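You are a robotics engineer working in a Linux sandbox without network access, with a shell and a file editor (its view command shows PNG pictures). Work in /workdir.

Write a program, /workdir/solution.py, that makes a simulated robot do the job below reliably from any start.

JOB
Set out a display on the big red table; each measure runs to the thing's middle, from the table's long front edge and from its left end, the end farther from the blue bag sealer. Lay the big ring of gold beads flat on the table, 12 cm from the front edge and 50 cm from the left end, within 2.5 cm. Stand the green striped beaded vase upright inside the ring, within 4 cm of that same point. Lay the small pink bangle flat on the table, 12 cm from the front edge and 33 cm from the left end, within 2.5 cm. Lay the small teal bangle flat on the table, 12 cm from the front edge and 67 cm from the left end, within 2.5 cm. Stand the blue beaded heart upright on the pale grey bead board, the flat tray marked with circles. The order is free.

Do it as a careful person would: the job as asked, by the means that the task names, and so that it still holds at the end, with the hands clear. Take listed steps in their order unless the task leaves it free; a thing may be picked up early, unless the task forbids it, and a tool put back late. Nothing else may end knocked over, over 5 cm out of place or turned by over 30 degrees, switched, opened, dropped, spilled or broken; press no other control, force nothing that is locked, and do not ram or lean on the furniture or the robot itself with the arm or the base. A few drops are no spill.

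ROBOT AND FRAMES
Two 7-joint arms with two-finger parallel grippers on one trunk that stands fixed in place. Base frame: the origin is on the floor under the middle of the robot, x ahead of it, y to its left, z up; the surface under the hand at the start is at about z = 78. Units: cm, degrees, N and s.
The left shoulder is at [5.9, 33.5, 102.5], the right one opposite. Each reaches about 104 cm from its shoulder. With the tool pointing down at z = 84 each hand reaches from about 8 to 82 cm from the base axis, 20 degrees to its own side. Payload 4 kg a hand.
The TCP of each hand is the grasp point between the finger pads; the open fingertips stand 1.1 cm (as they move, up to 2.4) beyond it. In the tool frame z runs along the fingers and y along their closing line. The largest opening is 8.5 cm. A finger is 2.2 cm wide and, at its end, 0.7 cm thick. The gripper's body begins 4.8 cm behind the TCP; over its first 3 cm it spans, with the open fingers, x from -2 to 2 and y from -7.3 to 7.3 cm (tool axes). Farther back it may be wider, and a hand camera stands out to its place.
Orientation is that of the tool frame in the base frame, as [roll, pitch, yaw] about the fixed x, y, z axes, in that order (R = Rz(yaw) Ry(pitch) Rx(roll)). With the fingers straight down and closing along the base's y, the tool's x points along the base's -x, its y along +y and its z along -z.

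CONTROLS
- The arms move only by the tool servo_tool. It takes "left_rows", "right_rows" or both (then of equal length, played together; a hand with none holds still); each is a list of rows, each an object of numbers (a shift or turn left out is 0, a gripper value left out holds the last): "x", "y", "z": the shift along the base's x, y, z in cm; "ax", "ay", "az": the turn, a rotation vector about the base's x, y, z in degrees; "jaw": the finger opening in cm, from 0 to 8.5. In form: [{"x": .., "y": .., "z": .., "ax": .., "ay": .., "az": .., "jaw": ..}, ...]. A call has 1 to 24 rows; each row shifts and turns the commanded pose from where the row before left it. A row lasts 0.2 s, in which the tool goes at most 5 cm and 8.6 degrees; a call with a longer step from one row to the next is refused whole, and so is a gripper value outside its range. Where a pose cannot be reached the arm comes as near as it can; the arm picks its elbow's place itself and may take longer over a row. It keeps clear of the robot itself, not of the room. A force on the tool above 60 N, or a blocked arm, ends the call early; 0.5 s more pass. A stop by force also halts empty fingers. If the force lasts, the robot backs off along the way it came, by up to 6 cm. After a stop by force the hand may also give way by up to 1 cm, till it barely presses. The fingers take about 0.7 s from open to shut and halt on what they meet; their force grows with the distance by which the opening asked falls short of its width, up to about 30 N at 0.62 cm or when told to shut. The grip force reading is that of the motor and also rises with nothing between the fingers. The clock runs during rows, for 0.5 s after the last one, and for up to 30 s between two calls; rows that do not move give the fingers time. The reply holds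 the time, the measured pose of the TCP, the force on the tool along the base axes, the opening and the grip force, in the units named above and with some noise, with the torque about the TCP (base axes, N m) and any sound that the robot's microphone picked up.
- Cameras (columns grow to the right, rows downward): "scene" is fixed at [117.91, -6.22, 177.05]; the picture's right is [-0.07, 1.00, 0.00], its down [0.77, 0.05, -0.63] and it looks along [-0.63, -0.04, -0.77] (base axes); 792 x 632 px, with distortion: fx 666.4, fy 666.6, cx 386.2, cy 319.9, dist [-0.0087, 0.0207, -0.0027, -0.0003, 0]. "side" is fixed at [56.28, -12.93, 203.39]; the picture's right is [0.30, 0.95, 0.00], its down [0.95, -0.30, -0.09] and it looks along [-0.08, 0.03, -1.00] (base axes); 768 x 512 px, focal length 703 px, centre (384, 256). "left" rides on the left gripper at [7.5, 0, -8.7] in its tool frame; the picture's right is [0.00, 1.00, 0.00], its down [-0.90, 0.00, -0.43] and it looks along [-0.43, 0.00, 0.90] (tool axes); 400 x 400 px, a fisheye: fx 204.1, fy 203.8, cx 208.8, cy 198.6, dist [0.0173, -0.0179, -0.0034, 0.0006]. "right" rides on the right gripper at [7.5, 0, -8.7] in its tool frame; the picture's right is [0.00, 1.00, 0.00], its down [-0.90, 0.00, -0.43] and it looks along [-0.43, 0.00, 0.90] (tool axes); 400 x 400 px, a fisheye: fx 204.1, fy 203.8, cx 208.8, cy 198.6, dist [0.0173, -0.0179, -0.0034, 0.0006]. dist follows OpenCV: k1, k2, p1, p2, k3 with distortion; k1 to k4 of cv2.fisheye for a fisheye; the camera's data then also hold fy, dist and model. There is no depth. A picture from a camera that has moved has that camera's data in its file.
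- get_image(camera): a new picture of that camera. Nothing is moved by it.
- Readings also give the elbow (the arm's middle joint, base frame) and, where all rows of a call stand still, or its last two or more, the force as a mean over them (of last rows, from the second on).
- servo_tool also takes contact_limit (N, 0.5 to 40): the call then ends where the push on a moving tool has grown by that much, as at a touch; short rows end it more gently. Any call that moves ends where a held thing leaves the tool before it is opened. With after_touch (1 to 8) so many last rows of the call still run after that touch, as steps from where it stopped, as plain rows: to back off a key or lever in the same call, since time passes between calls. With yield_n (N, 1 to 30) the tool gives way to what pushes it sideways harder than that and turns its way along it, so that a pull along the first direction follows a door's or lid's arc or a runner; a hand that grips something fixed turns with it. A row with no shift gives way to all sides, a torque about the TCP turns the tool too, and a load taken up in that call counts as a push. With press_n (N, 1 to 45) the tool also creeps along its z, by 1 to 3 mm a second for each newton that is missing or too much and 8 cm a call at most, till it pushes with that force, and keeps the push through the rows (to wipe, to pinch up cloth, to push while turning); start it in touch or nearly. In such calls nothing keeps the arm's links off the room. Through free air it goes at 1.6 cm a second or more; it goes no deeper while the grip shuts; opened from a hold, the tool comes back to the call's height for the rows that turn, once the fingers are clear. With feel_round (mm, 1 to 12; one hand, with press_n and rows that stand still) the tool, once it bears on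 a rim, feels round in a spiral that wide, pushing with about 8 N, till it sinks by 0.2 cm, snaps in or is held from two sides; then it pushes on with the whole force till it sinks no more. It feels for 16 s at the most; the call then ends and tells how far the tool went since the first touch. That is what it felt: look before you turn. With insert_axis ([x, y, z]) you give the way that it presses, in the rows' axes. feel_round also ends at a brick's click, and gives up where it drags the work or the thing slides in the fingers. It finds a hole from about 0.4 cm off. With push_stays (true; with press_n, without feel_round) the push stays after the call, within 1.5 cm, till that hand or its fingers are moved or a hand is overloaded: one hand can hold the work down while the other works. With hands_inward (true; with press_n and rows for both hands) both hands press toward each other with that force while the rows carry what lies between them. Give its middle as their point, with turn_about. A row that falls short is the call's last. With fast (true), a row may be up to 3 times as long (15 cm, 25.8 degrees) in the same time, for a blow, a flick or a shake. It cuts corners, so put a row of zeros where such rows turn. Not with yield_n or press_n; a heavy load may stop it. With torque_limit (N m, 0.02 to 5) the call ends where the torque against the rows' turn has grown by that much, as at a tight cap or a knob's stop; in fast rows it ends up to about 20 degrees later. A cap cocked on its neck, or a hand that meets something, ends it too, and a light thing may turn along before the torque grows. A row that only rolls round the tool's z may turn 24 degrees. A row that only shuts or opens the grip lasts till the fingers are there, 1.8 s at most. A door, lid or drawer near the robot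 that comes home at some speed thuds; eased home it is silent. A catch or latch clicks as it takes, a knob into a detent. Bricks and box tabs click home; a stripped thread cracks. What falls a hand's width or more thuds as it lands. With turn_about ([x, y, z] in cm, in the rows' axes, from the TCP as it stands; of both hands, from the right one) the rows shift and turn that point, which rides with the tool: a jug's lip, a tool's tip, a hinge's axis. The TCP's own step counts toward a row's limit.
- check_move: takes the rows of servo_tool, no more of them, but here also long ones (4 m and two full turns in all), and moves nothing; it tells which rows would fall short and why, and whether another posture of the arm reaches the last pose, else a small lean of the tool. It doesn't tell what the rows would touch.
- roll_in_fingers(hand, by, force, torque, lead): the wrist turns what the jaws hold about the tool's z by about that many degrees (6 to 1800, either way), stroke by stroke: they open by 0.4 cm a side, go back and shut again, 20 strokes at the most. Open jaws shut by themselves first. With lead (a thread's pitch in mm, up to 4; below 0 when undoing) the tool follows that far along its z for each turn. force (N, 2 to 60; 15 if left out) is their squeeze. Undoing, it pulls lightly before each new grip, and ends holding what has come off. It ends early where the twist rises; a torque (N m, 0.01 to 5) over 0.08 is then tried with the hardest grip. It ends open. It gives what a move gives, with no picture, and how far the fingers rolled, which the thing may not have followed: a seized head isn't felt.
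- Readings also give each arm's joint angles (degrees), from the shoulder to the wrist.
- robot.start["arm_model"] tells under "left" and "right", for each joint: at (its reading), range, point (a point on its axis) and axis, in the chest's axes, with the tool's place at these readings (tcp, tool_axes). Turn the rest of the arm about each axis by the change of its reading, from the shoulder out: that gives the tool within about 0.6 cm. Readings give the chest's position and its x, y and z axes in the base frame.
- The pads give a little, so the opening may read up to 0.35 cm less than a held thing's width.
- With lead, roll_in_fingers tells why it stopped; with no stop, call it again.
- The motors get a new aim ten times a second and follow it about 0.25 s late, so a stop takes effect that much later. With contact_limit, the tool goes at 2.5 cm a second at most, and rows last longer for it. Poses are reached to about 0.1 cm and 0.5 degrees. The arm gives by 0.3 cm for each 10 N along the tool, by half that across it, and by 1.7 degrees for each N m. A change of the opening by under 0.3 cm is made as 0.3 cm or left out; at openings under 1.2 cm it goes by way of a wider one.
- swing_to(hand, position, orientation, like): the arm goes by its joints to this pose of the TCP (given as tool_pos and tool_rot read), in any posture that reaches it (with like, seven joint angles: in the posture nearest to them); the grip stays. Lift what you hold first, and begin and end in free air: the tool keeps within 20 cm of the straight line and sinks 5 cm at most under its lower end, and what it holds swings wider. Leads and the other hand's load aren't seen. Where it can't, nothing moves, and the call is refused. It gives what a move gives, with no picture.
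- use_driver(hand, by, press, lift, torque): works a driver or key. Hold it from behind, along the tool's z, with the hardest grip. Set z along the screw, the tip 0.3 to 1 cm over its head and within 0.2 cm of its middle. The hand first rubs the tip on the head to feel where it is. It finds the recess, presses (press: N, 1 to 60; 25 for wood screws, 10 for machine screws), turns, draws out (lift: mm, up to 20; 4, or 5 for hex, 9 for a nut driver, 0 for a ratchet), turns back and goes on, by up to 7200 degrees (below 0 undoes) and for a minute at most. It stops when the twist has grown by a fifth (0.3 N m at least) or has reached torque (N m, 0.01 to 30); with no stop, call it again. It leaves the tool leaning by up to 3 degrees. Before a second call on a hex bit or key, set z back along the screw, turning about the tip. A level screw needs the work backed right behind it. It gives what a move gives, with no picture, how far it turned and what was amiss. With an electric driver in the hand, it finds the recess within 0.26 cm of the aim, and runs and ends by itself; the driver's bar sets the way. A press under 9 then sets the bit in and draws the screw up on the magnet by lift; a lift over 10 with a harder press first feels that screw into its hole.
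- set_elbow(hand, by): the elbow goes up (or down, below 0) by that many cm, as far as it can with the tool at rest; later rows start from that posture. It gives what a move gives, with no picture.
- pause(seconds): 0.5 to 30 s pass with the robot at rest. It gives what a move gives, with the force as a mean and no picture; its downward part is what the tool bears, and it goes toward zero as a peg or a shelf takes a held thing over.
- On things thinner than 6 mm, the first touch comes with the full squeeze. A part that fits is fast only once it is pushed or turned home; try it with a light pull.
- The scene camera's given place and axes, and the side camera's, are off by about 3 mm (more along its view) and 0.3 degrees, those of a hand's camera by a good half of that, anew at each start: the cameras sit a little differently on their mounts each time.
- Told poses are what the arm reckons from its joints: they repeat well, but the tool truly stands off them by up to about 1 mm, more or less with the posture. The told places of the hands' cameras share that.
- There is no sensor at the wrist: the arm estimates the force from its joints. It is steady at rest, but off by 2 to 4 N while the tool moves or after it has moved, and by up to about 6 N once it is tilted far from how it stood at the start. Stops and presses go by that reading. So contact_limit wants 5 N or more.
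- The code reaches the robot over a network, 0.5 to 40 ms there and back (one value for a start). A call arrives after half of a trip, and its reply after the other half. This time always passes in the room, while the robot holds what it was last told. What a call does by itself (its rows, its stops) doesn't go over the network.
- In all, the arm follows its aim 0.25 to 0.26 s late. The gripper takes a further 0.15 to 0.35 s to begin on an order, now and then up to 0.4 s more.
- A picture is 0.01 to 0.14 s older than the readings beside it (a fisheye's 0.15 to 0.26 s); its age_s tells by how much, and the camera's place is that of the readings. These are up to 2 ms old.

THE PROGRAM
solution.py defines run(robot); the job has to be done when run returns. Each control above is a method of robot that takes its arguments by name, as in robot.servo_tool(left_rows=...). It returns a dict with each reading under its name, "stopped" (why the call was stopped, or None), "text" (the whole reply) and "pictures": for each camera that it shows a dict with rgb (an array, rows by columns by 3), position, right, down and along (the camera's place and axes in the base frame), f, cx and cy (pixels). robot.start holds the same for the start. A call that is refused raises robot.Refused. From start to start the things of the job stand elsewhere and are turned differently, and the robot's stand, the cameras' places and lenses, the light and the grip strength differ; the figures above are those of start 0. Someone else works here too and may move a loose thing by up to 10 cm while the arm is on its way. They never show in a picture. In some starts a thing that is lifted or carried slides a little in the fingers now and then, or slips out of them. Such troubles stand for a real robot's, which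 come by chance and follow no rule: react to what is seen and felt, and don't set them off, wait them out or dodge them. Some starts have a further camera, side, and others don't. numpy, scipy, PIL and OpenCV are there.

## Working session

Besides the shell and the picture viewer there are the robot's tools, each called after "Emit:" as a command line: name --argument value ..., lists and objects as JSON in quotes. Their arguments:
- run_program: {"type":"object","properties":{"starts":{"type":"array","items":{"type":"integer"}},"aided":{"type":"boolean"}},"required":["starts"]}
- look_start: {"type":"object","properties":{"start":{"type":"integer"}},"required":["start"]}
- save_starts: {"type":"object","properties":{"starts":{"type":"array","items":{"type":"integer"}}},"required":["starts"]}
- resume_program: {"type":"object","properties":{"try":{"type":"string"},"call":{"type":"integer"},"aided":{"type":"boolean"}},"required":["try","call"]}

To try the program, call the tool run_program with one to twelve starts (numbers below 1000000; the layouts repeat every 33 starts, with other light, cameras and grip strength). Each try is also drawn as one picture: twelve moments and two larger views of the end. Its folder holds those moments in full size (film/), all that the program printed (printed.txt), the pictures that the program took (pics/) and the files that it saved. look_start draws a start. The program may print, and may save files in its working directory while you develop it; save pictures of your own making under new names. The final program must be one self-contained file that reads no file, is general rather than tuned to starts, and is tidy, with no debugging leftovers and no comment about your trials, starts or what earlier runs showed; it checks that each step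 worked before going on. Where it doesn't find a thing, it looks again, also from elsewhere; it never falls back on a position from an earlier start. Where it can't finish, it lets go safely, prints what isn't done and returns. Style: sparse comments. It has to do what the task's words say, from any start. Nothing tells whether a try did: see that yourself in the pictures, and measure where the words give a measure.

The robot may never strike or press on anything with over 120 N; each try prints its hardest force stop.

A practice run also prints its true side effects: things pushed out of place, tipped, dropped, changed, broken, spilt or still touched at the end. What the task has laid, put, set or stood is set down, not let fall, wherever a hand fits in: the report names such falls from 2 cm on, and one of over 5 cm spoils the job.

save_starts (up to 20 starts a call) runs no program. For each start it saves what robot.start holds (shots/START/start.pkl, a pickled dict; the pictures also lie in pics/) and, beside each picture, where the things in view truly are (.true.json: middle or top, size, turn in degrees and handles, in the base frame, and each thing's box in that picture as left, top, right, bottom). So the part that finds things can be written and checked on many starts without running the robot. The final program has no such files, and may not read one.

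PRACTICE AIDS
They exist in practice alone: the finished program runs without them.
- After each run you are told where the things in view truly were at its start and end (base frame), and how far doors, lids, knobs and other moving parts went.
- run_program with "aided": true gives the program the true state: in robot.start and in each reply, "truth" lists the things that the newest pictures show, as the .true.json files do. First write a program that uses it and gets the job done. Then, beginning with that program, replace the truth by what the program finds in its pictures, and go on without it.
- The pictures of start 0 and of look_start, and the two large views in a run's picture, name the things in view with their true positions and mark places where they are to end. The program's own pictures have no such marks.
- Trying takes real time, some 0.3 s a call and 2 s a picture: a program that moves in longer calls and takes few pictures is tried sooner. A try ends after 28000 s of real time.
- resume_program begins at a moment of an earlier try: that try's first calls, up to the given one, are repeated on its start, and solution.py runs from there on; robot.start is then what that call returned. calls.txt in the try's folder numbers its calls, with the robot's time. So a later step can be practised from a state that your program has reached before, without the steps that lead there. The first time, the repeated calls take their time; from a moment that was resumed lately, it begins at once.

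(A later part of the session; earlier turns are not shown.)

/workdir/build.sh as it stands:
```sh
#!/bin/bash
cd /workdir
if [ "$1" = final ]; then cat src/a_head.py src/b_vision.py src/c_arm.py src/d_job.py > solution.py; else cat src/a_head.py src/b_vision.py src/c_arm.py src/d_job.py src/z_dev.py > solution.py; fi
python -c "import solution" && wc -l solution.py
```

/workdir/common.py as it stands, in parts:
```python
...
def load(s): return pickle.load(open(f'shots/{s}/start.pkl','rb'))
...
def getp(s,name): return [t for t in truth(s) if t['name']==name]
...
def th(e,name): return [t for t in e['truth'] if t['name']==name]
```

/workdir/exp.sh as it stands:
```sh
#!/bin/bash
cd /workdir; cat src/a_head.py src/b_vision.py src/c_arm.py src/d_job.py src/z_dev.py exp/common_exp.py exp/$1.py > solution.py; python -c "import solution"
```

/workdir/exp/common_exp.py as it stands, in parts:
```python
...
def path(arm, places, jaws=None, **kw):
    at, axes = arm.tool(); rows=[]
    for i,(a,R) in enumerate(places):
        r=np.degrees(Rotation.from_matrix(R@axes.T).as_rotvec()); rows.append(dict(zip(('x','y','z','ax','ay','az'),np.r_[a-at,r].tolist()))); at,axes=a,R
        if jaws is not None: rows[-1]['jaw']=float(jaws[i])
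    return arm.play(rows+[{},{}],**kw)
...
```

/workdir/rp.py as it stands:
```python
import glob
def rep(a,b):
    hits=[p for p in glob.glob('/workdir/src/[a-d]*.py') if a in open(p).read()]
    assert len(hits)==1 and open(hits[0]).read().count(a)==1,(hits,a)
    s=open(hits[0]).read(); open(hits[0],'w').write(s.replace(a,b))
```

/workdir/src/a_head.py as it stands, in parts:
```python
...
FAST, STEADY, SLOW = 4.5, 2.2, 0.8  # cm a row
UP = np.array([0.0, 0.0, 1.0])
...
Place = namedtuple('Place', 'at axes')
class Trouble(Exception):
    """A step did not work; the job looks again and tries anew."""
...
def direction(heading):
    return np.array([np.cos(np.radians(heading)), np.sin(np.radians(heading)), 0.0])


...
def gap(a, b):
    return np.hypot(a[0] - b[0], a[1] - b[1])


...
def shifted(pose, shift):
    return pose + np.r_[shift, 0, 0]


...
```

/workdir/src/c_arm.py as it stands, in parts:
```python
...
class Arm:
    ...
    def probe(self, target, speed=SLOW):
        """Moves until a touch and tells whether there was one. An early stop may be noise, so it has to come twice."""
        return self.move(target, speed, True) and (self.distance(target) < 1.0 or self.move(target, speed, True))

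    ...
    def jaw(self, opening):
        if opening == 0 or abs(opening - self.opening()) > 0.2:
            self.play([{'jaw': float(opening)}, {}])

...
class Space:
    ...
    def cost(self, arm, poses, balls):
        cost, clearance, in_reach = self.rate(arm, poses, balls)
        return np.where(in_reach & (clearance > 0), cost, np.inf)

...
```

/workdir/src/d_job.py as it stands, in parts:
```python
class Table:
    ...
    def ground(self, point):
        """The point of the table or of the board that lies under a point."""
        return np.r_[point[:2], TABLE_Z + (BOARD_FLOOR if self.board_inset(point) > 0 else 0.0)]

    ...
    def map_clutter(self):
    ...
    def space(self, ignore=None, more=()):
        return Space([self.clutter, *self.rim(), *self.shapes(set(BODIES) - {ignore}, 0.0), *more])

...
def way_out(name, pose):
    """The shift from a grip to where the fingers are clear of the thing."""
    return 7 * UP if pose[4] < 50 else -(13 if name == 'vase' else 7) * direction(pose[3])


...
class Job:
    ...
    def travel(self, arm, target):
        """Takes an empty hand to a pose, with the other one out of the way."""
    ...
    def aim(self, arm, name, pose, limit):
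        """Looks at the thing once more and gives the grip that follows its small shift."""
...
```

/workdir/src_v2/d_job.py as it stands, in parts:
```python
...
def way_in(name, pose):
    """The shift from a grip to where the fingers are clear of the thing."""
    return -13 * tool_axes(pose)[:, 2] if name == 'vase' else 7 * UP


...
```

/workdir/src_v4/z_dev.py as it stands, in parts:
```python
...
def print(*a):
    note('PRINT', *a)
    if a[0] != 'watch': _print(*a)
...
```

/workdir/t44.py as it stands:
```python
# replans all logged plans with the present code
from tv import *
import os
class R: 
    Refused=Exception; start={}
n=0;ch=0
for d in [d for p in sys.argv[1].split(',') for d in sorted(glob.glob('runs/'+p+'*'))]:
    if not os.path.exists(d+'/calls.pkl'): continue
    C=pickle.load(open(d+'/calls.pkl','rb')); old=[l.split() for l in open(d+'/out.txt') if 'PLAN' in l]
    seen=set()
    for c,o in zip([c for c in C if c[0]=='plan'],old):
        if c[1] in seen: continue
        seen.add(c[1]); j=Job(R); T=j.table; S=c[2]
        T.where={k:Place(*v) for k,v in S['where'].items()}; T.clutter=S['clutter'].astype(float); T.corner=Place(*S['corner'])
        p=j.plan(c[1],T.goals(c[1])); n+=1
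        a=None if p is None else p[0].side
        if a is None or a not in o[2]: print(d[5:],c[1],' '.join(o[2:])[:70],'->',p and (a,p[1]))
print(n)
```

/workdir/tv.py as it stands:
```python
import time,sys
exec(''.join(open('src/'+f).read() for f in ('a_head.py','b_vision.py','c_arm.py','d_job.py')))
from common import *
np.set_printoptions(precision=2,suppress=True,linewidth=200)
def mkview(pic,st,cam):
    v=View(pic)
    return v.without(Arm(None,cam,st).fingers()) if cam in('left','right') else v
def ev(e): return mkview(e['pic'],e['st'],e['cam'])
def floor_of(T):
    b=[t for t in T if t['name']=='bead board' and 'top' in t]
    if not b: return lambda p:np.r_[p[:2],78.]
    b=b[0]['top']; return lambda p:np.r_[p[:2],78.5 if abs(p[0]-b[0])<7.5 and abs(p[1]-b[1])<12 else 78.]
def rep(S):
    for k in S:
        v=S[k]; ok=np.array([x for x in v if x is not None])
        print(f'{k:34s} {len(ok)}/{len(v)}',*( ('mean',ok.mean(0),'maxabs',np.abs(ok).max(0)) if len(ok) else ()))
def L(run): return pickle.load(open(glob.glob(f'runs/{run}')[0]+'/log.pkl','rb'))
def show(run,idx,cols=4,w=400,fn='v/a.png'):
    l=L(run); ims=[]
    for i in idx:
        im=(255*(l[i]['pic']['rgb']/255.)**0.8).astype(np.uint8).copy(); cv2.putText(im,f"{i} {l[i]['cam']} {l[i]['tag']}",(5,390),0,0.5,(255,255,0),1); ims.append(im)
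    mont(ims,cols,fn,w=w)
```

Emit:
run_program --starts '[104,109,110,111,112,113,114,126,127,132]' --aided true

```text
start 104: the program ran to its end; ended at 374 s after 236 calls; force stops 0; side effects: none; picture: runs/040_start104/film.png
truly, at the start (base frame, cm): bead ring middle [44.2, -9.6, 79.0], turned 54.0 degrees; threading table front edge top [47.5, -9.0, 78.0], turned -90.0 degrees; striped beaded vase middle [45.5, -37.6, 93.4], turned -169.0 degrees; bead bangle middle [75.0, 2.0, 79.1], turned -90.0 degrees; bead bangle middle [75.5, -8.0, 79.1], turned -90.0 degrees; beaded heart middle [43.0, 40.0, 83.4], turned -162.0 degrees; bead board top [75.0, -3.0, 78.5], turned -90.0 degrees; beaded duck middle [67.9, 23.5, 81.7], turned -110.0 degrees; jar lid middle [72.0, -26.5, 87.4], turned -90.0 degrees; thread spool middle [72.0, 16.0, 80.2], turned -90.0 degrees; bead cup middle [72.0, 32.0, 81.8], turned -90.0 degrees
truly, at the end (base frame, cm): bead ring middle [47.1, 6.0, 79.0], turned 68.0 degrees; threading table front edge top [47.5, -9.0, 78.0], turned -90.0 degrees; striped beaded vase middle [47.5, 5.3, 93.4], turned -153.0 degrees; bead bangle middle [47.2, 23.0, 78.6], turned -86.0 degrees; bead bangle middle [47.2, -10.8, 78.6], turned -126.0 degrees; beaded heart middle [72.3, 0.9, 83.9], turned 154.0 degrees; bead board top [75.0, -3.0, 78.5], turned -90.0 degrees; jar lid middle [72.0, -26.5, 87.4], turned -90.0 degrees; bag sealer time dial middle [67.1, -38.5, 83.2], turned to 0.0 degrees (shut 0.0, open 180.0); beaded duck middle [67.9, 23.5, 81.7], turned -110.0 degrees
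truly, parts that move: bag sealer time dial turns from 0 (shut) to 180 (open) degrees: 0 at the start, 0 to 0 on the way, 0 at the end; bead gauge power switch turns from -28 (shut) to 28 (open) degrees: -28 at the start, -28 to -28 on the way, -28 at the end; counting scale tare button slides from 0 (shut) to 2 (open) mm: -0 at the start, -0 to -0 on the way, -0 at the end; bead spinner power switch turns from -28 (shut) to 28 (open) degrees: -28 at the start, -28 to -28 on the way, -28 at the end; bag sealer power switch turns from -28 (shut) to 28 (open) degrees: -28 at the start, -28 to -28 on the way, -28 at the end; bag sealer arm turns from -13 (shut) to 0 (open) degrees: -13 at the start, -13 to -13 on the way, -13 at the end
the right arm finds no clear way
the right arm finds no clear way
The display is set out.

start 109: the program ran to its end; ended at 339 s after 213 calls; force stops 0; side effects: none; picture: runs/040_start109/film.png
truly, at the start (base frame, cm): bead ring middle [52.5, -13.2, 79.0], turned -137.0 degrees; threading table front edge top [47.5, -4.0, 78.0], turned -90.0 degrees; striped beaded vase middle [43.6, -40.9, 93.4], turned -109.0 degrees; bead bangle middle [79.5, 5.0, 79.1], turned -90.0 degrees; bead bangle middle [80.0, -5.0, 79.1], turned -90.0 degrees; beaded heart middle [44.5, 39.9, 83.4], turned 180.0 degrees; bead board top [79.5, 0.0, 78.5], turned -90.0 degrees; bag sealer time dial middle [67.1, -33.5, 83.2], turned to 0.0 degrees (shut 0.0, open 180.0); jar lid middle [76.5, -23.5, 87.4], turned -90.0 degrees
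truly, at the end (base frame, cm): bead ring middle [47.2, 11.4, 79.0], turned -113.0 degrees; threading table front edge top [47.5, -4.0, 78.0], turned -90.0 degrees; striped beaded vase middle [47.4, 11.9, 93.4], turned -84.0 degrees; bead bangle middle [47.3, 28.2, 78.6], turned -73.0 degrees; bead bangle middle [47.2, -5.7, 78.6], turned -79.0 degrees; beaded heart middle [77.8, 3.1, 83.9], turned 156.0 degrees; bead board top [79.5, 0.0, 78.5], turned -90.0 degrees; bag sealer time dial middle [67.1, -33.5, 83.2], turned to 0.0 degrees (shut 0.0, open 180.0); jar lid middle [76.5, -23.5, 87.4], turned -90.0 degrees
truly, parts that move: bag sealer time dial turns from 0 (shut) to 180 (open) degrees: 0 at the start, 0 to 0 on the way, 0 at the end; bag sealer arm turns from -13 (shut) to 0 (open) degrees: -13 at the start, -13 to -13 on the way, -13 at the end; bag sealer power switch turns from -28 (shut) to 28 (open) degrees: -28 at the start, -28 to -28 on the way, -28 at the end; bead gauge power switch turns from -28 (shut) to 28 (open) degrees: -28 at the start, -28 to -28 on the way, -28 at the end; bead spinner power switch turns from -28 (shut) to 28 (open) degrees: -28 at the start, -28 to -28 on the way, -28 at the end; counting scale tare button slides from 0 (shut) to 2 (open) mm: -0 at the start, -0 to -0 on the way, -0 at the end
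the right arm finds no clear way
The display is set out.

start 110: the program ran to its end; ended at 323 s after 202 calls; force stops 0; side effects: none; picture: runs/040_start110/film.png
truly, at the start (base frame, cm): bead ring middle [42.3, -25.0, 79.0], turned -33.0 degrees; threading table front edge top [47.5, -14.0, 78.0], turned -90.0 degrees; striped beaded vase middle [50.3, -53.1, 93.4], turned 174.0 degrees; bead bangle middle [70.4, -5.0, 79.1], turned -90.0 degrees; bead bangle middle [70.9, -15.0, 79.1], turned -90.0 degrees; beaded heart middle [57.6, 37.1, 83.4], turned -89.0 degrees; bead board top [70.4, -10.0, 78.5], turned -90.0 degrees; jar lid middle [67.4, -33.5, 87.4], turned -90.0 degrees; screw-top jar middle [67.4, -33.5, 82.9], turned -90.0 degrees; beaded pen pot middle [72.4, -27.0, 82.3], turned -90.0 degrees; beaded duck middle [63.3, 16.5, 81.7], turned -110.0 degrees; bag sealer time dial middle [67.1, -43.5, 83.2], turned to 0.0 degrees (shut 0.0, open 180.0)
truly, at the end (base frame, cm): bead ring middle [47.2, 1.1, 79.0], turned -6.0 degrees; threading table front edge top [47.5, -14.0, 78.0], turned -90.0 degrees; striped beaded vase middle [47.1, 1.7, 93.4], turned -123.0 degrees; bead bangle middle [47.2, 18.2, 78.6], turned -92.0 degrees; bead bangle middle [47.0, -15.7, 78.6], turned -125.0 degrees; beaded heart middle [70.4, -9.9, 83.9], turned 146.0 degrees; bead board top [70.4, -10.0, 78.5], turned -90.0 degrees; jar lid middle [67.4, -33.5, 87.4], turned -90.0 degrees; screw-top jar middle [67.4, -33.5, 82.9], turned -90.0 degrees; bag sealer time dial middle [67.1, -43.5, 83.2], turned to 0.0 degrees (shut 0.0, open 180.0); bead cup middle [67.4, 25.0, 81.8], turned -90.0 degrees; beaded duck middle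 [63.3, 16.5, 81.7], turned -110.0 degrees; bead cup middle [69.4, 34.0, 81.8], turned -90.0 degrees
truly, parts that move: bag sealer time dial turns from 0 (shut) to 180 (open) degrees: 0 at the start, 0 to 0 on the way, 0 at the end; bag sealer power switch turns from -28 (shut) to 28 (open) degrees: -28 at the start, -28 to -28 on the way, -28 at the end; bead gauge power switch turns from -28 (shut) to 28 (open) degrees: -28 at the start, -28 to -28 on the way, -28 at the end; counting scale tare button slides from 0 (shut) to 2 (open) mm: -0 at the start, -0 to -0 on the way, -0 at the end; bead spinner power switch turns from -28 (shut) to 28 (open) degrees: -28 at the start, -28 to -28 on the way, -28 at the end; bag sealer arm turns from -13 (shut) to 0 (open) degrees: -13 at the start, -13 to -13 on the way, -13 at the end
The display is set out.

start 111: the program ran to its end; ended at 333 s after 208 calls; force stops 0; side effects: none; picture: runs/040_start111/film.png
truly, at the start (base frame, cm): bead ring middle [58.3, -8.1, 79.0], turned -13.0 degrees; threading table front edge top [47.5, -9.0, 78.0], turned -90.0 degrees; striped beaded vase middle [46.5, -48.0, 93.4], turned -67.0 degrees; bead bangle middle [79.4, 0.0, 79.1], turned -90.0 degrees; bead bangle middle [79.9, -10.0, 79.1], turned -90.0 degrees; beaded heart middle [47.2, 40.4, 83.4], turned 148.0 degrees; bead board top [79.4, -5.0, 78.5], turned -90.0 degrees; bag sealer time dial middle [67.1, -38.5, 83.2], turned to 0.0 degrees (shut 0.0, open 180.0); jar lid middle [76.4, -28.5, 87.4], turned -90.0 degrees; beaded duck middle [72.3, 21.5, 81.7], turned -110.0 degrees
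truly, at the end (base frame, cm): bead ring middle [47.5, 5.9, 79.0], turned 4.0 degrees; threading table front edge top [47.5, -9.0, 78.0], turned -90.0 degrees; striped beaded vase middle [47.8, 5.6, 93.4], turned -15.0 degrees; bead bangle middle [47.3, 23.3, 78.6], turned -13.0 degrees; bead bangle middle [47.2, -10.7, 78.6], turned -129.0 degrees; beaded heart middle [77.3, -2.0, 83.9], turned 154.0 degrees; bead board top [79.4, -5.0, 78.5], turned -90.0 degrees; bag sealer time dial middle [67.1, -38.5, 83.2], turned to 0.0 degrees (shut 0.0, open 180.0); jar lid middle [76.4, -28.5, 87.4], turned -90.0 degrees
truly, parts that move: bag sealer time dial turns from 0 (shut) to 180 (open) degrees: 0 at the start, 0 to 0 on the way, 0 at the end; bead spinner power switch turns from -28 (shut) to 28 (open) degrees: -28 at the start, -28 to -28 on the way, -28 at the end; bead gauge power switch turns from -28 (shut) to 28 (open) degrees: -28 at the start, -28 to -28 on the way, -28 at the end; counting scale tare button slides from 0 (shut) to 2 (open) mm: -0 at the start, -0 to -0 on the way, -0 at the end; bag sealer power switch turns from -28 (shut) to 28 (open) degrees: -28 at the start, -28 to -28 on the way, -28 at the end; bag sealer arm turns from -13 (shut) to 0 (open) degrees: -13 at the start, -13 to -13 on the way, -13 at the end
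The display is set out.

start 112: the program ran to its end; ended at 311 s after 197 calls; force stops 0; side effects: none; picture: runs/040_start112/film.png
truly, at the start (base frame, cm): bead ring middle [54.0, -22.5, 79.0], turned -24.0 degrees; threading table front edge top [52.5, -14.0, 78.0], turned -90.0 degrees; striped beaded vase middle [49.9, -49.4, 93.4], turned 114.0 degrees; bead bangle middle [80.0, -2.2, 79.1], turned -90.0 degrees; bead bangle middle [80.5, -12.2, 79.1], turned -90.0 degrees; beaded heart middle [58.9, 38.5, 83.4], turned -141.0 degrees; bead board top [80.0, -7.2, 78.5], turned -90.0 degrees; beaded duck middle [72.9, 19.4, 81.7], turned -110.0 degrees; jar lid middle [77.0, -30.7, 87.4], turned -90.0 degrees
truly, at the end (base frame, cm): bead ring middle [51.9, 1.3, 79.0], turned -3.0 degrees; threading table front edge top [52.5, -14.0, 78.0], turned -90.0 degrees; striped beaded vase middle [51.9, 1.5, 93.4], turned 166.0 degrees; bead bangle middle [52.1, 18.5, 78.6], turned -82.0 degrees; bead bangle middle [51.8, -15.5, 78.6], turned -138.0 degrees; beaded heart middle [79.3, -7.1, 83.9], turned 150.0 degrees; bead board top [80.0, -7.2, 78.5], turned -90.0 degrees; jar lid middle [77.0, -30.7, 87.4], turned -90.0 degrees
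truly, parts that move: bag sealer time dial turns from 0 (shut) to 180 (open) degrees: 0 at the start, 0 to 0 on the way, 0 at the end; bag sealer power switch turns from -28 (shut) to 28 (open) degrees: -28 at the start, -28 to -28 on the way, -28 at the end; bag sealer arm turns from -13 (shut) to 0 (open) degrees: -13 at the start, -13 to -13 on the way, -13 at the end; bead gauge power switch turns from -28 (shut) to 28 (open) degrees: -28 at the start, -28 to -28 on the way, -28 at the end; bead spinner power switch turns from -28 (shut) to 28 (open) degrees: -28 at the start, -28 to -28 on the way, -28 at the end; counting scale tare button slides from 0 (shut) to 2 (open) mm: -0 at the start, -0 to -0 on the way, -0 at the end
The display is set out.

start 113: the program ran to its end; ended at 323 s after 207 calls; force stops 0; side effects: none; picture: runs/040_start113/film.png
truly, at the start (base frame, cm): bead ring middle [58.0, -15.9, 79.0], turned -15.0 degrees; threading table front edge top [52.5, -4.0, 78.0], turned -90.0 degrees; striped beaded vase middle [52.4, -57.7, 93.4], turned 151.0 degrees; bead bangle middle [75.2, 5.0, 79.1], turned -90.0 degrees; bead bangle middle [75.7, -5.0, 79.1], turned -90.0 degrees; beaded heart middle [47.0, 43.8, 83.4], turned 179.0 degrees; bead board top [75.2, 0.0, 78.5], turned -90.0 degrees; jar lid middle [72.2, -23.5, 87.4], turned -90.0 degrees; screw-top jar middle [72.2, -23.5, 82.9], turned -90.0 degrees; beaded pen pot middle [77.2, -17.0, 82.3], turned -90.0 degrees; bag sealer time dial middle [72.1, -33.5, 83.2], turned to 0.0 degrees (shut 0.0, open 180.0); beaded duck middle [68.1, 26.5, 81.7], turned -110.0 degrees
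truly, at the end (base frame, cm): bead ring middle [51.6, 11.5, 79.0], turned 44.0 degrees; threading table front edge top [52.5, -4.0, 78.0], turned -90.0 degrees; striped beaded vase middle [51.4, 11.9, 93.4], turned -137.0 degrees; bead bangle middle [51.5, 28.2, 78.6], turned -18.0 degrees; bead bangle middle [51.7, -6.0, 78.6], turned -110.0 degrees; beaded heart middle [73.3, 3.2, 83.9], turned 157.0 degrees; bead board top [75.2, 0.0, 78.5], turned -90.0 degrees; jar lid middle [72.2, -23.5, 87.4], turned -90.0 degrees; beaded duck middle [68.1, 26.5, 81.7], turned -110.0 degrees; bag sealer time dial middle [72.1, -33.5, 83.2], turned to 0.0 degrees (shut 0.0, open 180.0)
truly, parts that move: bag sealer time dial turns from 0 (shut) to 180 (open) degrees: 0 at the start, 0 to 0 on the way, 0 at the end; bag sealer power switch turns from -28 (shut) to 28 (open) degrees: -28 at the start, -28 to -28 on the way, -28 at the end; bag sealer arm turns from -13 (shut) to 0 (open) degrees: -13 at the start, -13 to -13 on the way, -13 at the end; counting scale tare button slides from 0 (shut) to 2 (open) mm: -0 at the start, -0 to -0 on the way, -0 at the end
The display is set out.

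start 114: the program ran to its end; ended at 305 s after 199 calls; force stops 0; side effects: none; picture: runs/040_start114/film.png
truly, at the start (base frame, cm): bead ring middle [54.0, -7.7, 79.0], turned 175.0 degrees; threading table front edge top [47.5, -9.0, 78.0], turned -90.0 degrees; striped beaded vase middle [42.8, -58.8, 93.4], turned 21.0 degrees; bead bangle middle [72.3, 0.0, 79.1], turned -90.0 degrees; bead bangle middle [72.8, -10.0, 79.1], turned -90.0 degrees; beaded heart middle [58.7, 46.3, 83.4], turned 136.0 degrees; bead board top [72.3, -5.0, 78.5], turned -90.0 degrees; beaded duck middle [65.2, 21.6, 81.7], turned -110.0 degrees; jar lid middle [69.3, -28.5, 87.4], turned -90.0 degrees; thread spool middle [69.3, 14.0, 80.2], turned -90.0 degrees; bead cup middle [69.3, 30.0, 81.8], turned -90.0 degrees; screw-top jar middle [69.3, -28.5, 82.9], turned -90.0 degrees; bag sealer time dial middle [67.1, -38.5, 83.2], turned to 0.0 degrees (shut 0.0, open 180.0); bead cup middle [71.3, 39.0, 81.8], turned -90.0 degrees
truly, at the end (base frame, cm): bead ring middle [47.5, 6.0, 79.0], turned -174.0 degrees; threading table front edge top [47.5, -9.0, 78.0], turned -90.0 degrees; striped beaded vase middle [47.0, 6.8, 93.4], turned 99.0 degrees; bead bangle middle [47.4, 23.0, 78.6], turned -85.0 degrees; bead bangle middle [47.1, -11.0, 78.6], turned -116.0 degrees; beaded heart middle [72.1, -4.9, 83.9], turned 150.0 degrees; bead board top [72.3, -5.0, 78.5], turned -90.0 degrees; jar lid middle [69.3, -28.5, 87.4], turned -90.0 degrees; bag sealer time dial middle [67.1, -38.5, 83.2], turned to 0.0 degrees (shut 0.0, open 180.0); screw-top jar middle [69.3, -28.5, 82.9], turned -90.0 degrees; beaded duck middle [65.2, 21.6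, 81.7], turned -110.0 degrees; bead cup middle [69.3, 30.0, 81.8], turned -90.0 degrees
truly, parts that move: bag sealer time dial turns from 0 (shut) to 180 (open) degrees: 0 at the start, 0 to 0 on the way, 0 at the end; bead gauge power switch turns from -28 (shut) to 28 (open) degrees: -28 at the start, -28 to -28 on the way, -28 at the end; counting scale tare button slides from 0 (shut) to 2 (open) mm: -0 at the start, -0 to -0 on the way, -0 at the end; bead spinner power switch turns from -28 (shut) to 28 (open) degrees: -28 at the start, -28 to -28 on the way, -28 at the end; bag sealer power switch turns from -28 (shut) to 28 (open) degrees: -28 at the start, -28 to -28 on the way, -28 at the end; bag sealer arm turns from -13 (shut) to 0 (open) degrees: -13 at the start, -13 to -13 on the way, -13 at the end
The display is set out.

start 126: the program ran to its end; ended at 307 s after 201 calls; force stops 0; side effects: none; picture: runs/040_start126/film.png
truly, at the start (base frame, cm): bead ring middle [47.3, -17.5, 79.0], turned -45.0 degrees; threading table front edge top [52.5, -14.0, 78.0], turned -90.0 degrees; striped beaded vase middle [62.4, -49.6, 93.4], turned 5.0 degrees; bead bangle middle [77.6, -5.0, 79.1], turned -90.0 degrees; bead bangle middle [78.1, -15.0, 79.1], turned -90.0 degrees; beaded heart middle [49.3, 29.5, 83.4], turned -168.0 degrees; bead board top [77.6, -10.0, 78.5], turned -90.0 degrees; beaded duck middle [70.5, 16.6, 81.7], turned -110.0 degrees; thread spool middle [74.6, 9.0, 80.2], turned -90.0 degrees; jar lid middle [74.6, -33.5, 87.4], turned -90.0 degrees; bead cup middle [74.6, 25.0, 81.8], turned -90.0 degrees
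truly, at the end (base frame, cm): bead ring middle [52.5, 0.5, 79.0], turned -43.0 degrees; threading table front edge top [52.5, -14.0, 78.0], turned -90.0 degrees; striped beaded vase middle [52.4, 0.9, 93.4], turned 57.0 degrees; bead bangle middle [52.4, 17.6, 78.6], turned -94.0 degrees; bead bangle middle [52.1, -16.2, 78.6], turned -150.0 degrees; beaded heart middle [75.8, -6.3, 83.9], turned 150.0 degrees; bead board top [77.6, -10.0, 78.5], turned -90.0 degrees; jar lid middle [74.6, -33.5, 87.4], turned -90.0 degrees
truly, parts that move: bag sealer time dial turns from 0 (shut) to 180 (open) degrees: 0 at the start, 0 to 0 on the way, 0 at the end; bag sealer power switch turns from -28 (shut) to 28 (open) degrees: -28 at the start, -28 to -28 on the way, -28 at the end; bead gauge power switch turns from -28 (shut) to 28 (open) degrees: -28 at the start, -28 to -28 on the way, -28 at the end; counting scale tare button slides from 0 (shut) to 2 (open) mm: -0 at the start, -0 to -0 on the way, -0 at the end; bead spinner power switch turns from -28 (shut) to 28 (open) degrees: -28 at the start, -28 to -28 on the way, -28 at the end; bag sealer arm turns from -13 (shut) to 0 (open) degrees: -13 at the start, -13 to -13 on the way, -13 at the end
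The display is set out.

start 127: the program ran to its end; ended at 320 s after 205 calls; force stops 0; side effects: none; picture: runs/040_start127/film.png
truly, at the start (base frame, cm): bead ring middle [47.7, -24.0, 79.0], turned 92.0 degrees; threading table front edge top [52.5, -14.0, 78.0], turned -90.0 degrees; striped beaded vase middle [60.1, -58.8, 93.4], turned 68.0 degrees; bead bangle middle [76.1, -5.0, 79.1], turned -90.0 degrees; bead bangle middle [76.6, -15.0, 79.1], turned -90.0 degrees; beaded heart middle [44.0, 39.0, 83.4], turned -85.0 degrees; bead board top [76.1, -10.0, 78.5], turned -90.0 degrees; beaded duck middle [69.0, 16.5, 81.7], turned -110.0 degrees; jar lid middle [73.1, -33.5, 87.4], turned -90.0 degrees; bead cup middle [73.1, 25.0, 81.8], turned -90.0 degrees; thread spool middle [73.1, 9.0, 80.2], turned -90.0 degrees; screw-top jar middle [73.1, -33.5, 82.9], turned -90.0 degrees
truly, at the end (base frame, cm): bead ring middle [52.3, 1.2, 79.0], turned 103.0 degrees; threading table front edge top [52.5, -14.0, 78.0], turned -90.0 degrees; striped beaded vase middle [52.3, 1.4, 93.4], turned 130.0 degrees; bead bangle middle [52.2, 18.4, 78.6], turned -52.0 degrees; bead bangle middle [52.1, -15.4, 78.6], turned -126.0 degrees; beaded heart middle [75.6, -10.2, 83.9], turned -31.0 degrees; bead board top [76.1, -10.0, 78.5], turned -90.0 degrees; jar lid middle [73.1, -33.5, 87.4], turned -90.0 degrees
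truly, parts that move: bag sealer power switch turns from -28 (shut) to 28 (open) degrees: -28 at the start, -28 to -28 on the way, -28 at the end; bag sealer time dial turns from 0 (shut) to 180 (open) degrees: 0 at the start, 0 to 0 on the way, 0 at the end; counting scale tare button slides from 0 (shut) to 2 (open) mm: -0 at the start, -0 to -0 on the way, -0 at the end; bead spinner power switch turns from -28 (shut) to 28 (open) degrees: -28 at the start, -28 to -28 on the way, -28 at the end; bag sealer arm turns from -13 (shut) to 0 (open) degrees: -13 at the start, -13 to -13 on the way, -13 at the end
The display is set out.

start 132: the program ran to its end; ended at 309 s after 199 calls; force stops 0; side effects: none; picture: runs/040_start132/film.png
truly, at the start (base frame, cm): bead ring middle [44.6, -12.8, 79.0], turned -168.0 degrees; threading table front edge top [47.5, -9.0, 78.0], turned -90.0 degrees; striped beaded vase middle [52.4, -35.6, 93.4], turned -55.0 degrees; bead bangle middle [69.8, 0.0, 79.1], turned -90.0 degrees; bead bangle middle [70.3, -10.0, 79.1], turned -90.0 degrees; beaded heart middle [37.9, 33.9, 83.4], turned -90.0 degrees; bead board top [69.8, -5.0, 78.5], turned -90.0 degrees; jar lid middle [66.8, -28.5, 87.4], turned -90.0 degrees; beaded duck middle [62.7, 21.6, 81.7], turned -110.0 degrees; screw-top jar middle [66.8, -28.5, 82.9], turned -90.0 degrees; thread spool middle [66.8, 14.0, 80.2], turned -90.0 degrees; bag sealer time dial middle [67.1, -38.5, 83.2], turned to 0.0 degrees (shut 0.0, open 180.0); bead cup middle [66.8, 30.0, 81.8], turned -90.0 degrees; beaded pen pot middle [71.8, -22.0, 82.3], turned -90.0 degrees
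truly, at the end (base frame, cm): bead ring middle [47.1, 6.0, 79.0], turned -152.0 degrees; threading table front edge top [47.5, -9.0, 78.0], turned -90.0 degrees; striped beaded vase middle [47.2, 5.8, 93.4], turned -9.0 degrees; bead bangle middle [47.1, 23.3, 78.6], turned -73.0 degrees; bead bangle middle [47.3, -10.9, 78.6], turned -91.0 degrees; beaded heart middle [69.7, -4.8, 83.9], turned 149.0 degrees; bead board top [69.8, -5.0, 78.5], turned -90.0 degrees; jar lid middle [66.8, -28.5, 87.4], turned -90.0 degrees; screw-top jar middle [66.8, -28.5, 82.9], turned -90.0 degrees; bag sealer time dial middle [67.1, -38.5, 83.2], turned to 0.0 degrees (shut 0.0, open 180.0); beaded duck middle [62.7, 21.6, 81.7], turned -110.0 degrees; bead cup middle [66.8, 30.0, 81.8], turned -90.0 degrees
truly, parts that move: bag sealer time dial turns from 0 (shut) to 180 (open) degrees: 0 at the start, 0 to 0 on the way, 0 at the end; counting scale tare button slides from 0 (shut) to 2 (open) mm: -0 at the start, -0 to -0 on the way, -0 at the end; bag sealer power switch turns from -28 (shut) to 28 (open) degrees: -28 at the start, -28 to -28 on the way, -28 at the end; bag sealer arm turns from -13 (shut) to 0 (open) degrees: -13 at the start, -13 to -13 on the way, -13 at the end
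The display is set out.
```

```bash
cd /workdir; for s in 104 109; do grep -v " pic \|  find" runs/040_start$s/out.txt | sed -e 's/ o .* q / q /' | cut -c1-215 | grep -B5 "PRINT the right"; done; grep "PLAN vase" runs/040_start10[49]/out.txt -h; python events.py runs/040_* runs/039_start105 runs/039_start98| cut -c1-200 | grep -v "^==" | wc -l
```

```text
150 servo l t=220 [ 46.01  29.98 119.08   0.07   9.9 ] q [-19, 7, -28, 75, 4, 90, -8] survey>follow 
156 servo r t=223 [ 39.61 -36.67 118.55  -5.6    4.8 ] q [-5, 0, 1, 81, 0, 94, 1] inspect>follow 
   PLAN vase ('right', array([ 45.53, -37.31, 103.7 ,  59.51,  90.  ])) 0.0s
159 servo r t=226 [ 43.97 -12.07 120.98  29.33   8.  ] q [17, 13, -16, 63, 4, 97, -2] take>change_posture>follow 
160 swing r t=237 [ 43.99 -12.   120.99  84.5   90.  ] q [-17, 18, -2, 114, 97, -97, -47] take>change_posture 
PRINT the right arm finds no clear way
--
165 servo r t=252 [ 46.04 -30.   119.02   0.05   9.8 ] q [11, 5, 7, 76, 0, 90, -4] survey>follow 
171 servo r t=255 [ 39.59 -36.72 118.45  -5.33   4.8 ] q [5, 0, 12, 82, 0, 94, 1] inspect>follow 
   PLAN vase ('right', array([ 45.48, -37.31, 103.7 ,  49.51,  90.  ])) 0.0s
175 servo r t=258 [ 44.   -11.95 121.06  29.31   8.  ] q [28, 12, -2, 63, 0, 97, 0] take>change_posture>follow 
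176 swing r t=269 [ 44.01 -11.99 121.02  84.2   90.  ] q [-16, 18, 0, 115, 97, -97, -47] take>change_posture 
PRINT the right arm finds no clear way
150 servo l t=221 [ 45.97  30.03 118.98  -0.05  10.2 ] q [16, 5, 12, 76, 0, 89, -4] survey>follow 
156 servo r t=224 [ 37.79 -39.65 118.5  -10.79   5.  ] q [25, -3, 35, 84, 2, 94, -1] inspect>follow 
   PLAN vase ('right', array([ 43.7 , -40.85, 103.7 ,  54.  ,  90.  ])) 0.0s
159 servo r t=227 [ 44.05 -12.   121.05  29.17   8.2 ] q [40, 12, 15, 64, -4, 97, 3] take>change_posture>follow 
160 swing r t=238 [ 44.02 -12.06 121.    84.4   89.86] q [-16, 18, 0, 114, 97, -97, -47] take>change_posture 
PRINT the right arm finds no clear way
   PLAN vase ('right', array([ 45.53, -37.31, 103.7 ,  59.51,  90.  ])) 0.0s
   PLAN vase ('right', array([ 45.48, -37.31, 103.7 ,  49.51,  90.  ])) 0.0s
   PLAN vase ('left', array([  45.48,  -37.31,  103.7 , -105.8 ,   90.  ])) 0.0s
   PLAN vase ('right', array([ 43.7 , -40.85, 103.7 ,  54.  ,  90.  ])) 0.0s
   PLAN vase ('left', array([  43.68,  -40.88,  103.7 , -108.07,   90.  ])) 0.0s
47
```

```bash
cd /workdir; python - <<'E'
from rp import rep
rep("""def best_setting(""","""def way_in(name, pose):
    \"\"\"The shift from a grip to where the hand first looks at the thing.\"\"\"
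    return way_out(name, pose) + (12 if name == 'vase' else 0) * UP


def best_setting(""")
rep("""            costs += space.cost(arm, np.array([shifted(pose, way_out(name, pose)) for pose in poses]), hand)
""","""            for way in (way_in, way_out):
                costs += space.cost(arm, np.array([shifted(pose, way(name, pose)) for pose in poses]), hand) / 2
""")
rep("""        if name == 'vase':
            self.travel(arm, shifted(pose, out + 12 * UP))
            self.aim(arm, name, pose, 4.0)
            if arm.probe(shifted(pose, out), STEADY):
                raise Trouble('the hand met something on its way to the vase')
        else:
            self.travel(arm, shifted(pose, out))
            arm.jaw(body.jaw)
""","""        self.travel(arm, shifted(pose, way_in(name, pose)))
        arm.jaw(body.jaw)
        if name == 'vase':
            self.aim(arm, name, pose, 4.0)
            if arm.probe(shifted(pose, out), STEADY):
                raise Trouble('the hand met something on its way to the vase')
""")
rep("extra + gap(spot, spots[0]) +","extra + 2 * gap(spot, spots[0]) +")
E
./build.sh; export OMP_NUM_THREADS=1; python t44.py 039,040,033 | grep -v "pink\|teal\|ring"; python events.py runs/039_start105 runs/039_start98| cut -c1-190 | grep heart
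```

```text
1274 solution.py
039_start103 heart ('right', array([46.72, 36.12, 85.82, 57.45, 24. ])) 0.7s -> ('left', array([  47.19,   36.86,   85.75, -122.55,   34.  ]))
039_start99 heart ('right', array([37.99, 33.6 , 85.87, 89.61, 16. ])) 0.3s -> ('left', array([ 38.  ,  34.15,  85.85, -90.39,  20.  ]))
040_start104 vase ('right', array([ 45.53, -37.31, 103.7 , 59.51, 90. ])) 0.0s -> ('left', array([  45.53,  -37.31,  103.7 , -105.77,   90.  ]))
033_start93 heart ('right', array([49. , 29.47, 85.83, 12.19, 22. ])) 0.3s -> ('left', array([48.98, 29.46, 85.82, 12.19, 24.  ]))
033_start94 heart ('right', array([43.99, 38.33, 85.69, 94.68, 40. ])) 0.6s -> ('left', array([43.98, 38.4 , 85.75, 94.68, 34.  ]))
149
66 182.8 take l beaded heart [64.3 28.4 83.4] -> [62.9 28.4 83.4] yaw 175.0 -178.0 tilt 0 0 tcp [64.1 28.4 85.7] [64.1 28.5 88.2] o 4.63 rel [-2.7  0.2  1. ]
85 232.2 put>follow l beaded heart [63.2 28.4 86. ] -> [61.5 28.4 83.6] yaw -178.0 -179.0 tilt 0 7 tcp [63.  28.4 88.3] [63.  28.4 88.8] o 4.37 rel [-3.1 -0.1  1.3]
89 249.1 let_go>put>follow l beaded heart [61.5 28.5 85.7] -> [62.1 28.5 85.3] yaw -179.0 -179.0 tilt 7 5 tcp [63.  28.4 90.8] [64.3 28.5 90.6] o 4.08 rel [-0.3  0.1  0.3]
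96 270.9 let_go>put>release l beaded heart [61.9 28.5 83.6] -> [61.8 28.8 83.4] yaw -179.0 177.0 tilt 5 0 tcp [64.1 28.4 89. ] [64.  28.5 89. ] o 4.75 rel [-0.2 -0.3  0.1]
68 185.4 take l beaded heart [51.9 42.6 83.4] -> [52.3 42.4 84.4] yaw 155.0 155.0 tilt 0 32 tcp [51.6 42.8 85.8] [51.6 42.9 88.2] o 5.08 rel [-0.3  0.1  1.5]
72 205.7 let_go>put>follow l beaded heart [52.2 42.4 84.9] -> [54.4 43.  85.2] yaw 155.0 125.0 tilt 32 16 tcp [51.6 42.8 88.7] [53.5 44.5 88.7] o 5.08 rel [ 0. -0.  0.]
73 209.7 let_go>put>follow l beaded heart [54.4 43.  85.2] -> [55.4 43.5 85.8] yaw 125.0 95.0 tilt 16 2 tcp [53.5 44.5 88.7] [55.3 46.2 88.7] o 5.08 rel [-0.   0.1  0.1]
```

```bash
cd /workdir; export OMP_NUM_THREADS=1; python events.py runs/03[239]_* runs/040_* | awk '/^==/{r=$2} /inspect|survey|search|take>follow/{print r,$0}' | cut -c6-170 | head -20; grep -h "^PRINT" runs/01[345]*/out.txt runs/03[239]*/out.txt runs/040*/out.txt | grep -v watch | sort | uniq -c | sort -rn | cut -c1-120
```

```text
     72 PRINT The display is set out.
     33 PRINT the left arm finds no clear way
     17 PRINT the right arm finds no clear way
     15 PRINT the heart slipped
      6 PRINT the hand met something on its way to the teal
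      5 PRINT the pink slipped
      5 PRINT the fingers missed the teal
      2 PRINT the teal slipped
      2 PRINT the heart met something before it was down
      2 PRINT the hand met something on its way to the vase
      2 PRINT Not done: stand the heart on the board
      1 PRINT there is no room to set the heart down
      1 PRINT the vase has gone from under the hand
      1 PRINT the ring is not to be seen
      1 PRINT the pink slipped out of the fingers
      1 PRINT the pink met something before it was down
      1 PRINT the left arm was stopped in row 4 (left hand): the held thing left the tool; the commanded pose is now the
      1 PRINT the board is not to be seen
      1 PRINT it found no way there; nothing moved
      1 PRINT Not done: stand the vase in the ring
      1 PRINT Not done: lay the teal bangle; stand the heart on the board
      1 PRINT Not done: lay the pink bangle; stand the heart on the board
      1 PRINT Not done: lay the gold ring; stand the vase in the ring
```

```bash
cd /workdir; export OMP_NUM_THREADS=1; cat > t45.py <<'E'
from tv import *
import os
n=0
for d in sorted(glob.glob('runs/00[89]*')+glob.glob('runs/01[345]*')+glob.glob('runs/03[239]*')+glob.glob('runs/040*')):
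    if not os.path.exists(d+'/log.pkl'): continue
    l=pickle.load(open(d+'/log.pkl','rb')); last={}; n+=1
    for i,e in enumerate(l):
        if not e.get('truth'): continue
        for name in ('bead ring','beaded heart','striped beaded vase','bead board','bead bangle'):
            ts=[np.array(t.get('centre',t.get('top'))) for t in th(e,name)]
            if name=='bead bangle' and len(ts)!=2: continue
            for k,c in enumerate(ts[:2 if name=='bead bangle' else 1]):
                key=(name,k)
                if key in last:
                    j,c0=last[key]
                    closed=any(x['st'][h+'_opening']<8 for x in l[j:i+1] for h in ('left','right'))
                    near=any(gap(x['st'][h+'_tool_pos'],c0)<8 and x['st'][h+'_opening']<8 for x in l[j:i+1] for h in ('left','right'))
                    if gap(c,c0)>2 and not near: print(d[5:],name,k,j,i,e['tag'],c0,c)
                last[key]=(i,c)
print(n)
E
python t45.py | cut -c1-150 | tail -20
```

```text
84
```

```bash
cd /workdir; export OMP_NUM_THREADS=1; cat > t46.py <<'E'
from tv import *
import os
n=0
for d in sorted(glob.glob('runs/00[89]*')+glob.glob('runs/01[345]*')+glob.glob('runs/03[239]*')+glob.glob('runs/040*')):
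    if not os.path.exists(d+'/log.pkl'): continue
    l=pickle.load(open(d+'/log.pkl','rb')); s=int(d.split('start')[1])%33; n+=1
    if not l or not l[0].get('truth'): continue
    for name in ('bead ring','beaded heart','striped beaded vase','bead board'):
        t0=getp(s,name)
        if not t0: continue
        c0=np.array(t0[0].get('centre',t0[0].get('top')))
        for i,e in enumerate(l):
            ts=th(e,name)
            if not ts: continue
            c=np.array(ts[0].get('centre',ts[0].get('top')))
            held=e['tag'] in('take','put>watch','let_go') and any(gap(e['st'][h+'_tool_pos'],c)<9 and e['st'][h+'_opening']<8 for h in('left','right'))
            if held: break
            if gap(c,c0)>2: print(d[5:],name,i,e['tag'],c0,c); break
print(n)
E
python t46.py | cut -c1-150 | tail -20
```

```text
008_start40 bead ring 8 inspect [ 47.1 -12.1  79. ] [47.2  6.2 79. ]
008_start41 bead ring 8 inspect [ 49.2 -11.6  79. ] [52.1  0.7 79. ]
008_start44 bead ring 8 inspect [ 42.3 -25.   79. ] [47.2  1.3 79. ]
008_start45 bead ring 8 inspect [58.3 -8.1 79. ] [47.1  6.5 79. ]
008_start46 bead ring 8 inspect [ 54.  -22.5  79. ] [52.1  1.5 79. ]
008_start47 bead ring 8 inspect [ 58.  -15.9  79. ] [51.5 10.2 79. ]
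84
```

```bash
cd /workdir; cat > exp/e9.py <<'E'
_shift,_put=Job.shift,Job.put
rng=np.random.default_rng(int(time.time())); spoiled=set()
def spoil(T,name,lo,hi):
    spoiled.add(name); p=T.where[name]; d=rng.uniform(lo,hi)*direction(rng.uniform(0,360))
    T.where[name]=Place(T.ground(p.at+d) if name!='board' else p.at+d,p.axes); print('spoil',name,d[:2].round())
def shift(self,name,spots_for):
    if name not in spoiled:
        self.table.map_clutter(); old=self.table.where[name]; spoil(self.table,name,2,10)
        m,self.table.map_clutter=self.table.map_clutter,lambda:None
        try: ok=_shift(self,name,spots_for)
        finally: self.table.map_clutter=m
        if ok: return ok
        self.table.where[name]=old
    return _shift(self,name,spots_for)
def put(self,arm,spots_for):
    if arm.load.name=='heart' and 'board' not in spoiled: spoil(self.table,'board',6,10)
    return _put(self,arm,spots_for)
Job.shift,Job.put=shift,put
E
./exp.sh e9
```

```text
(no output)
```

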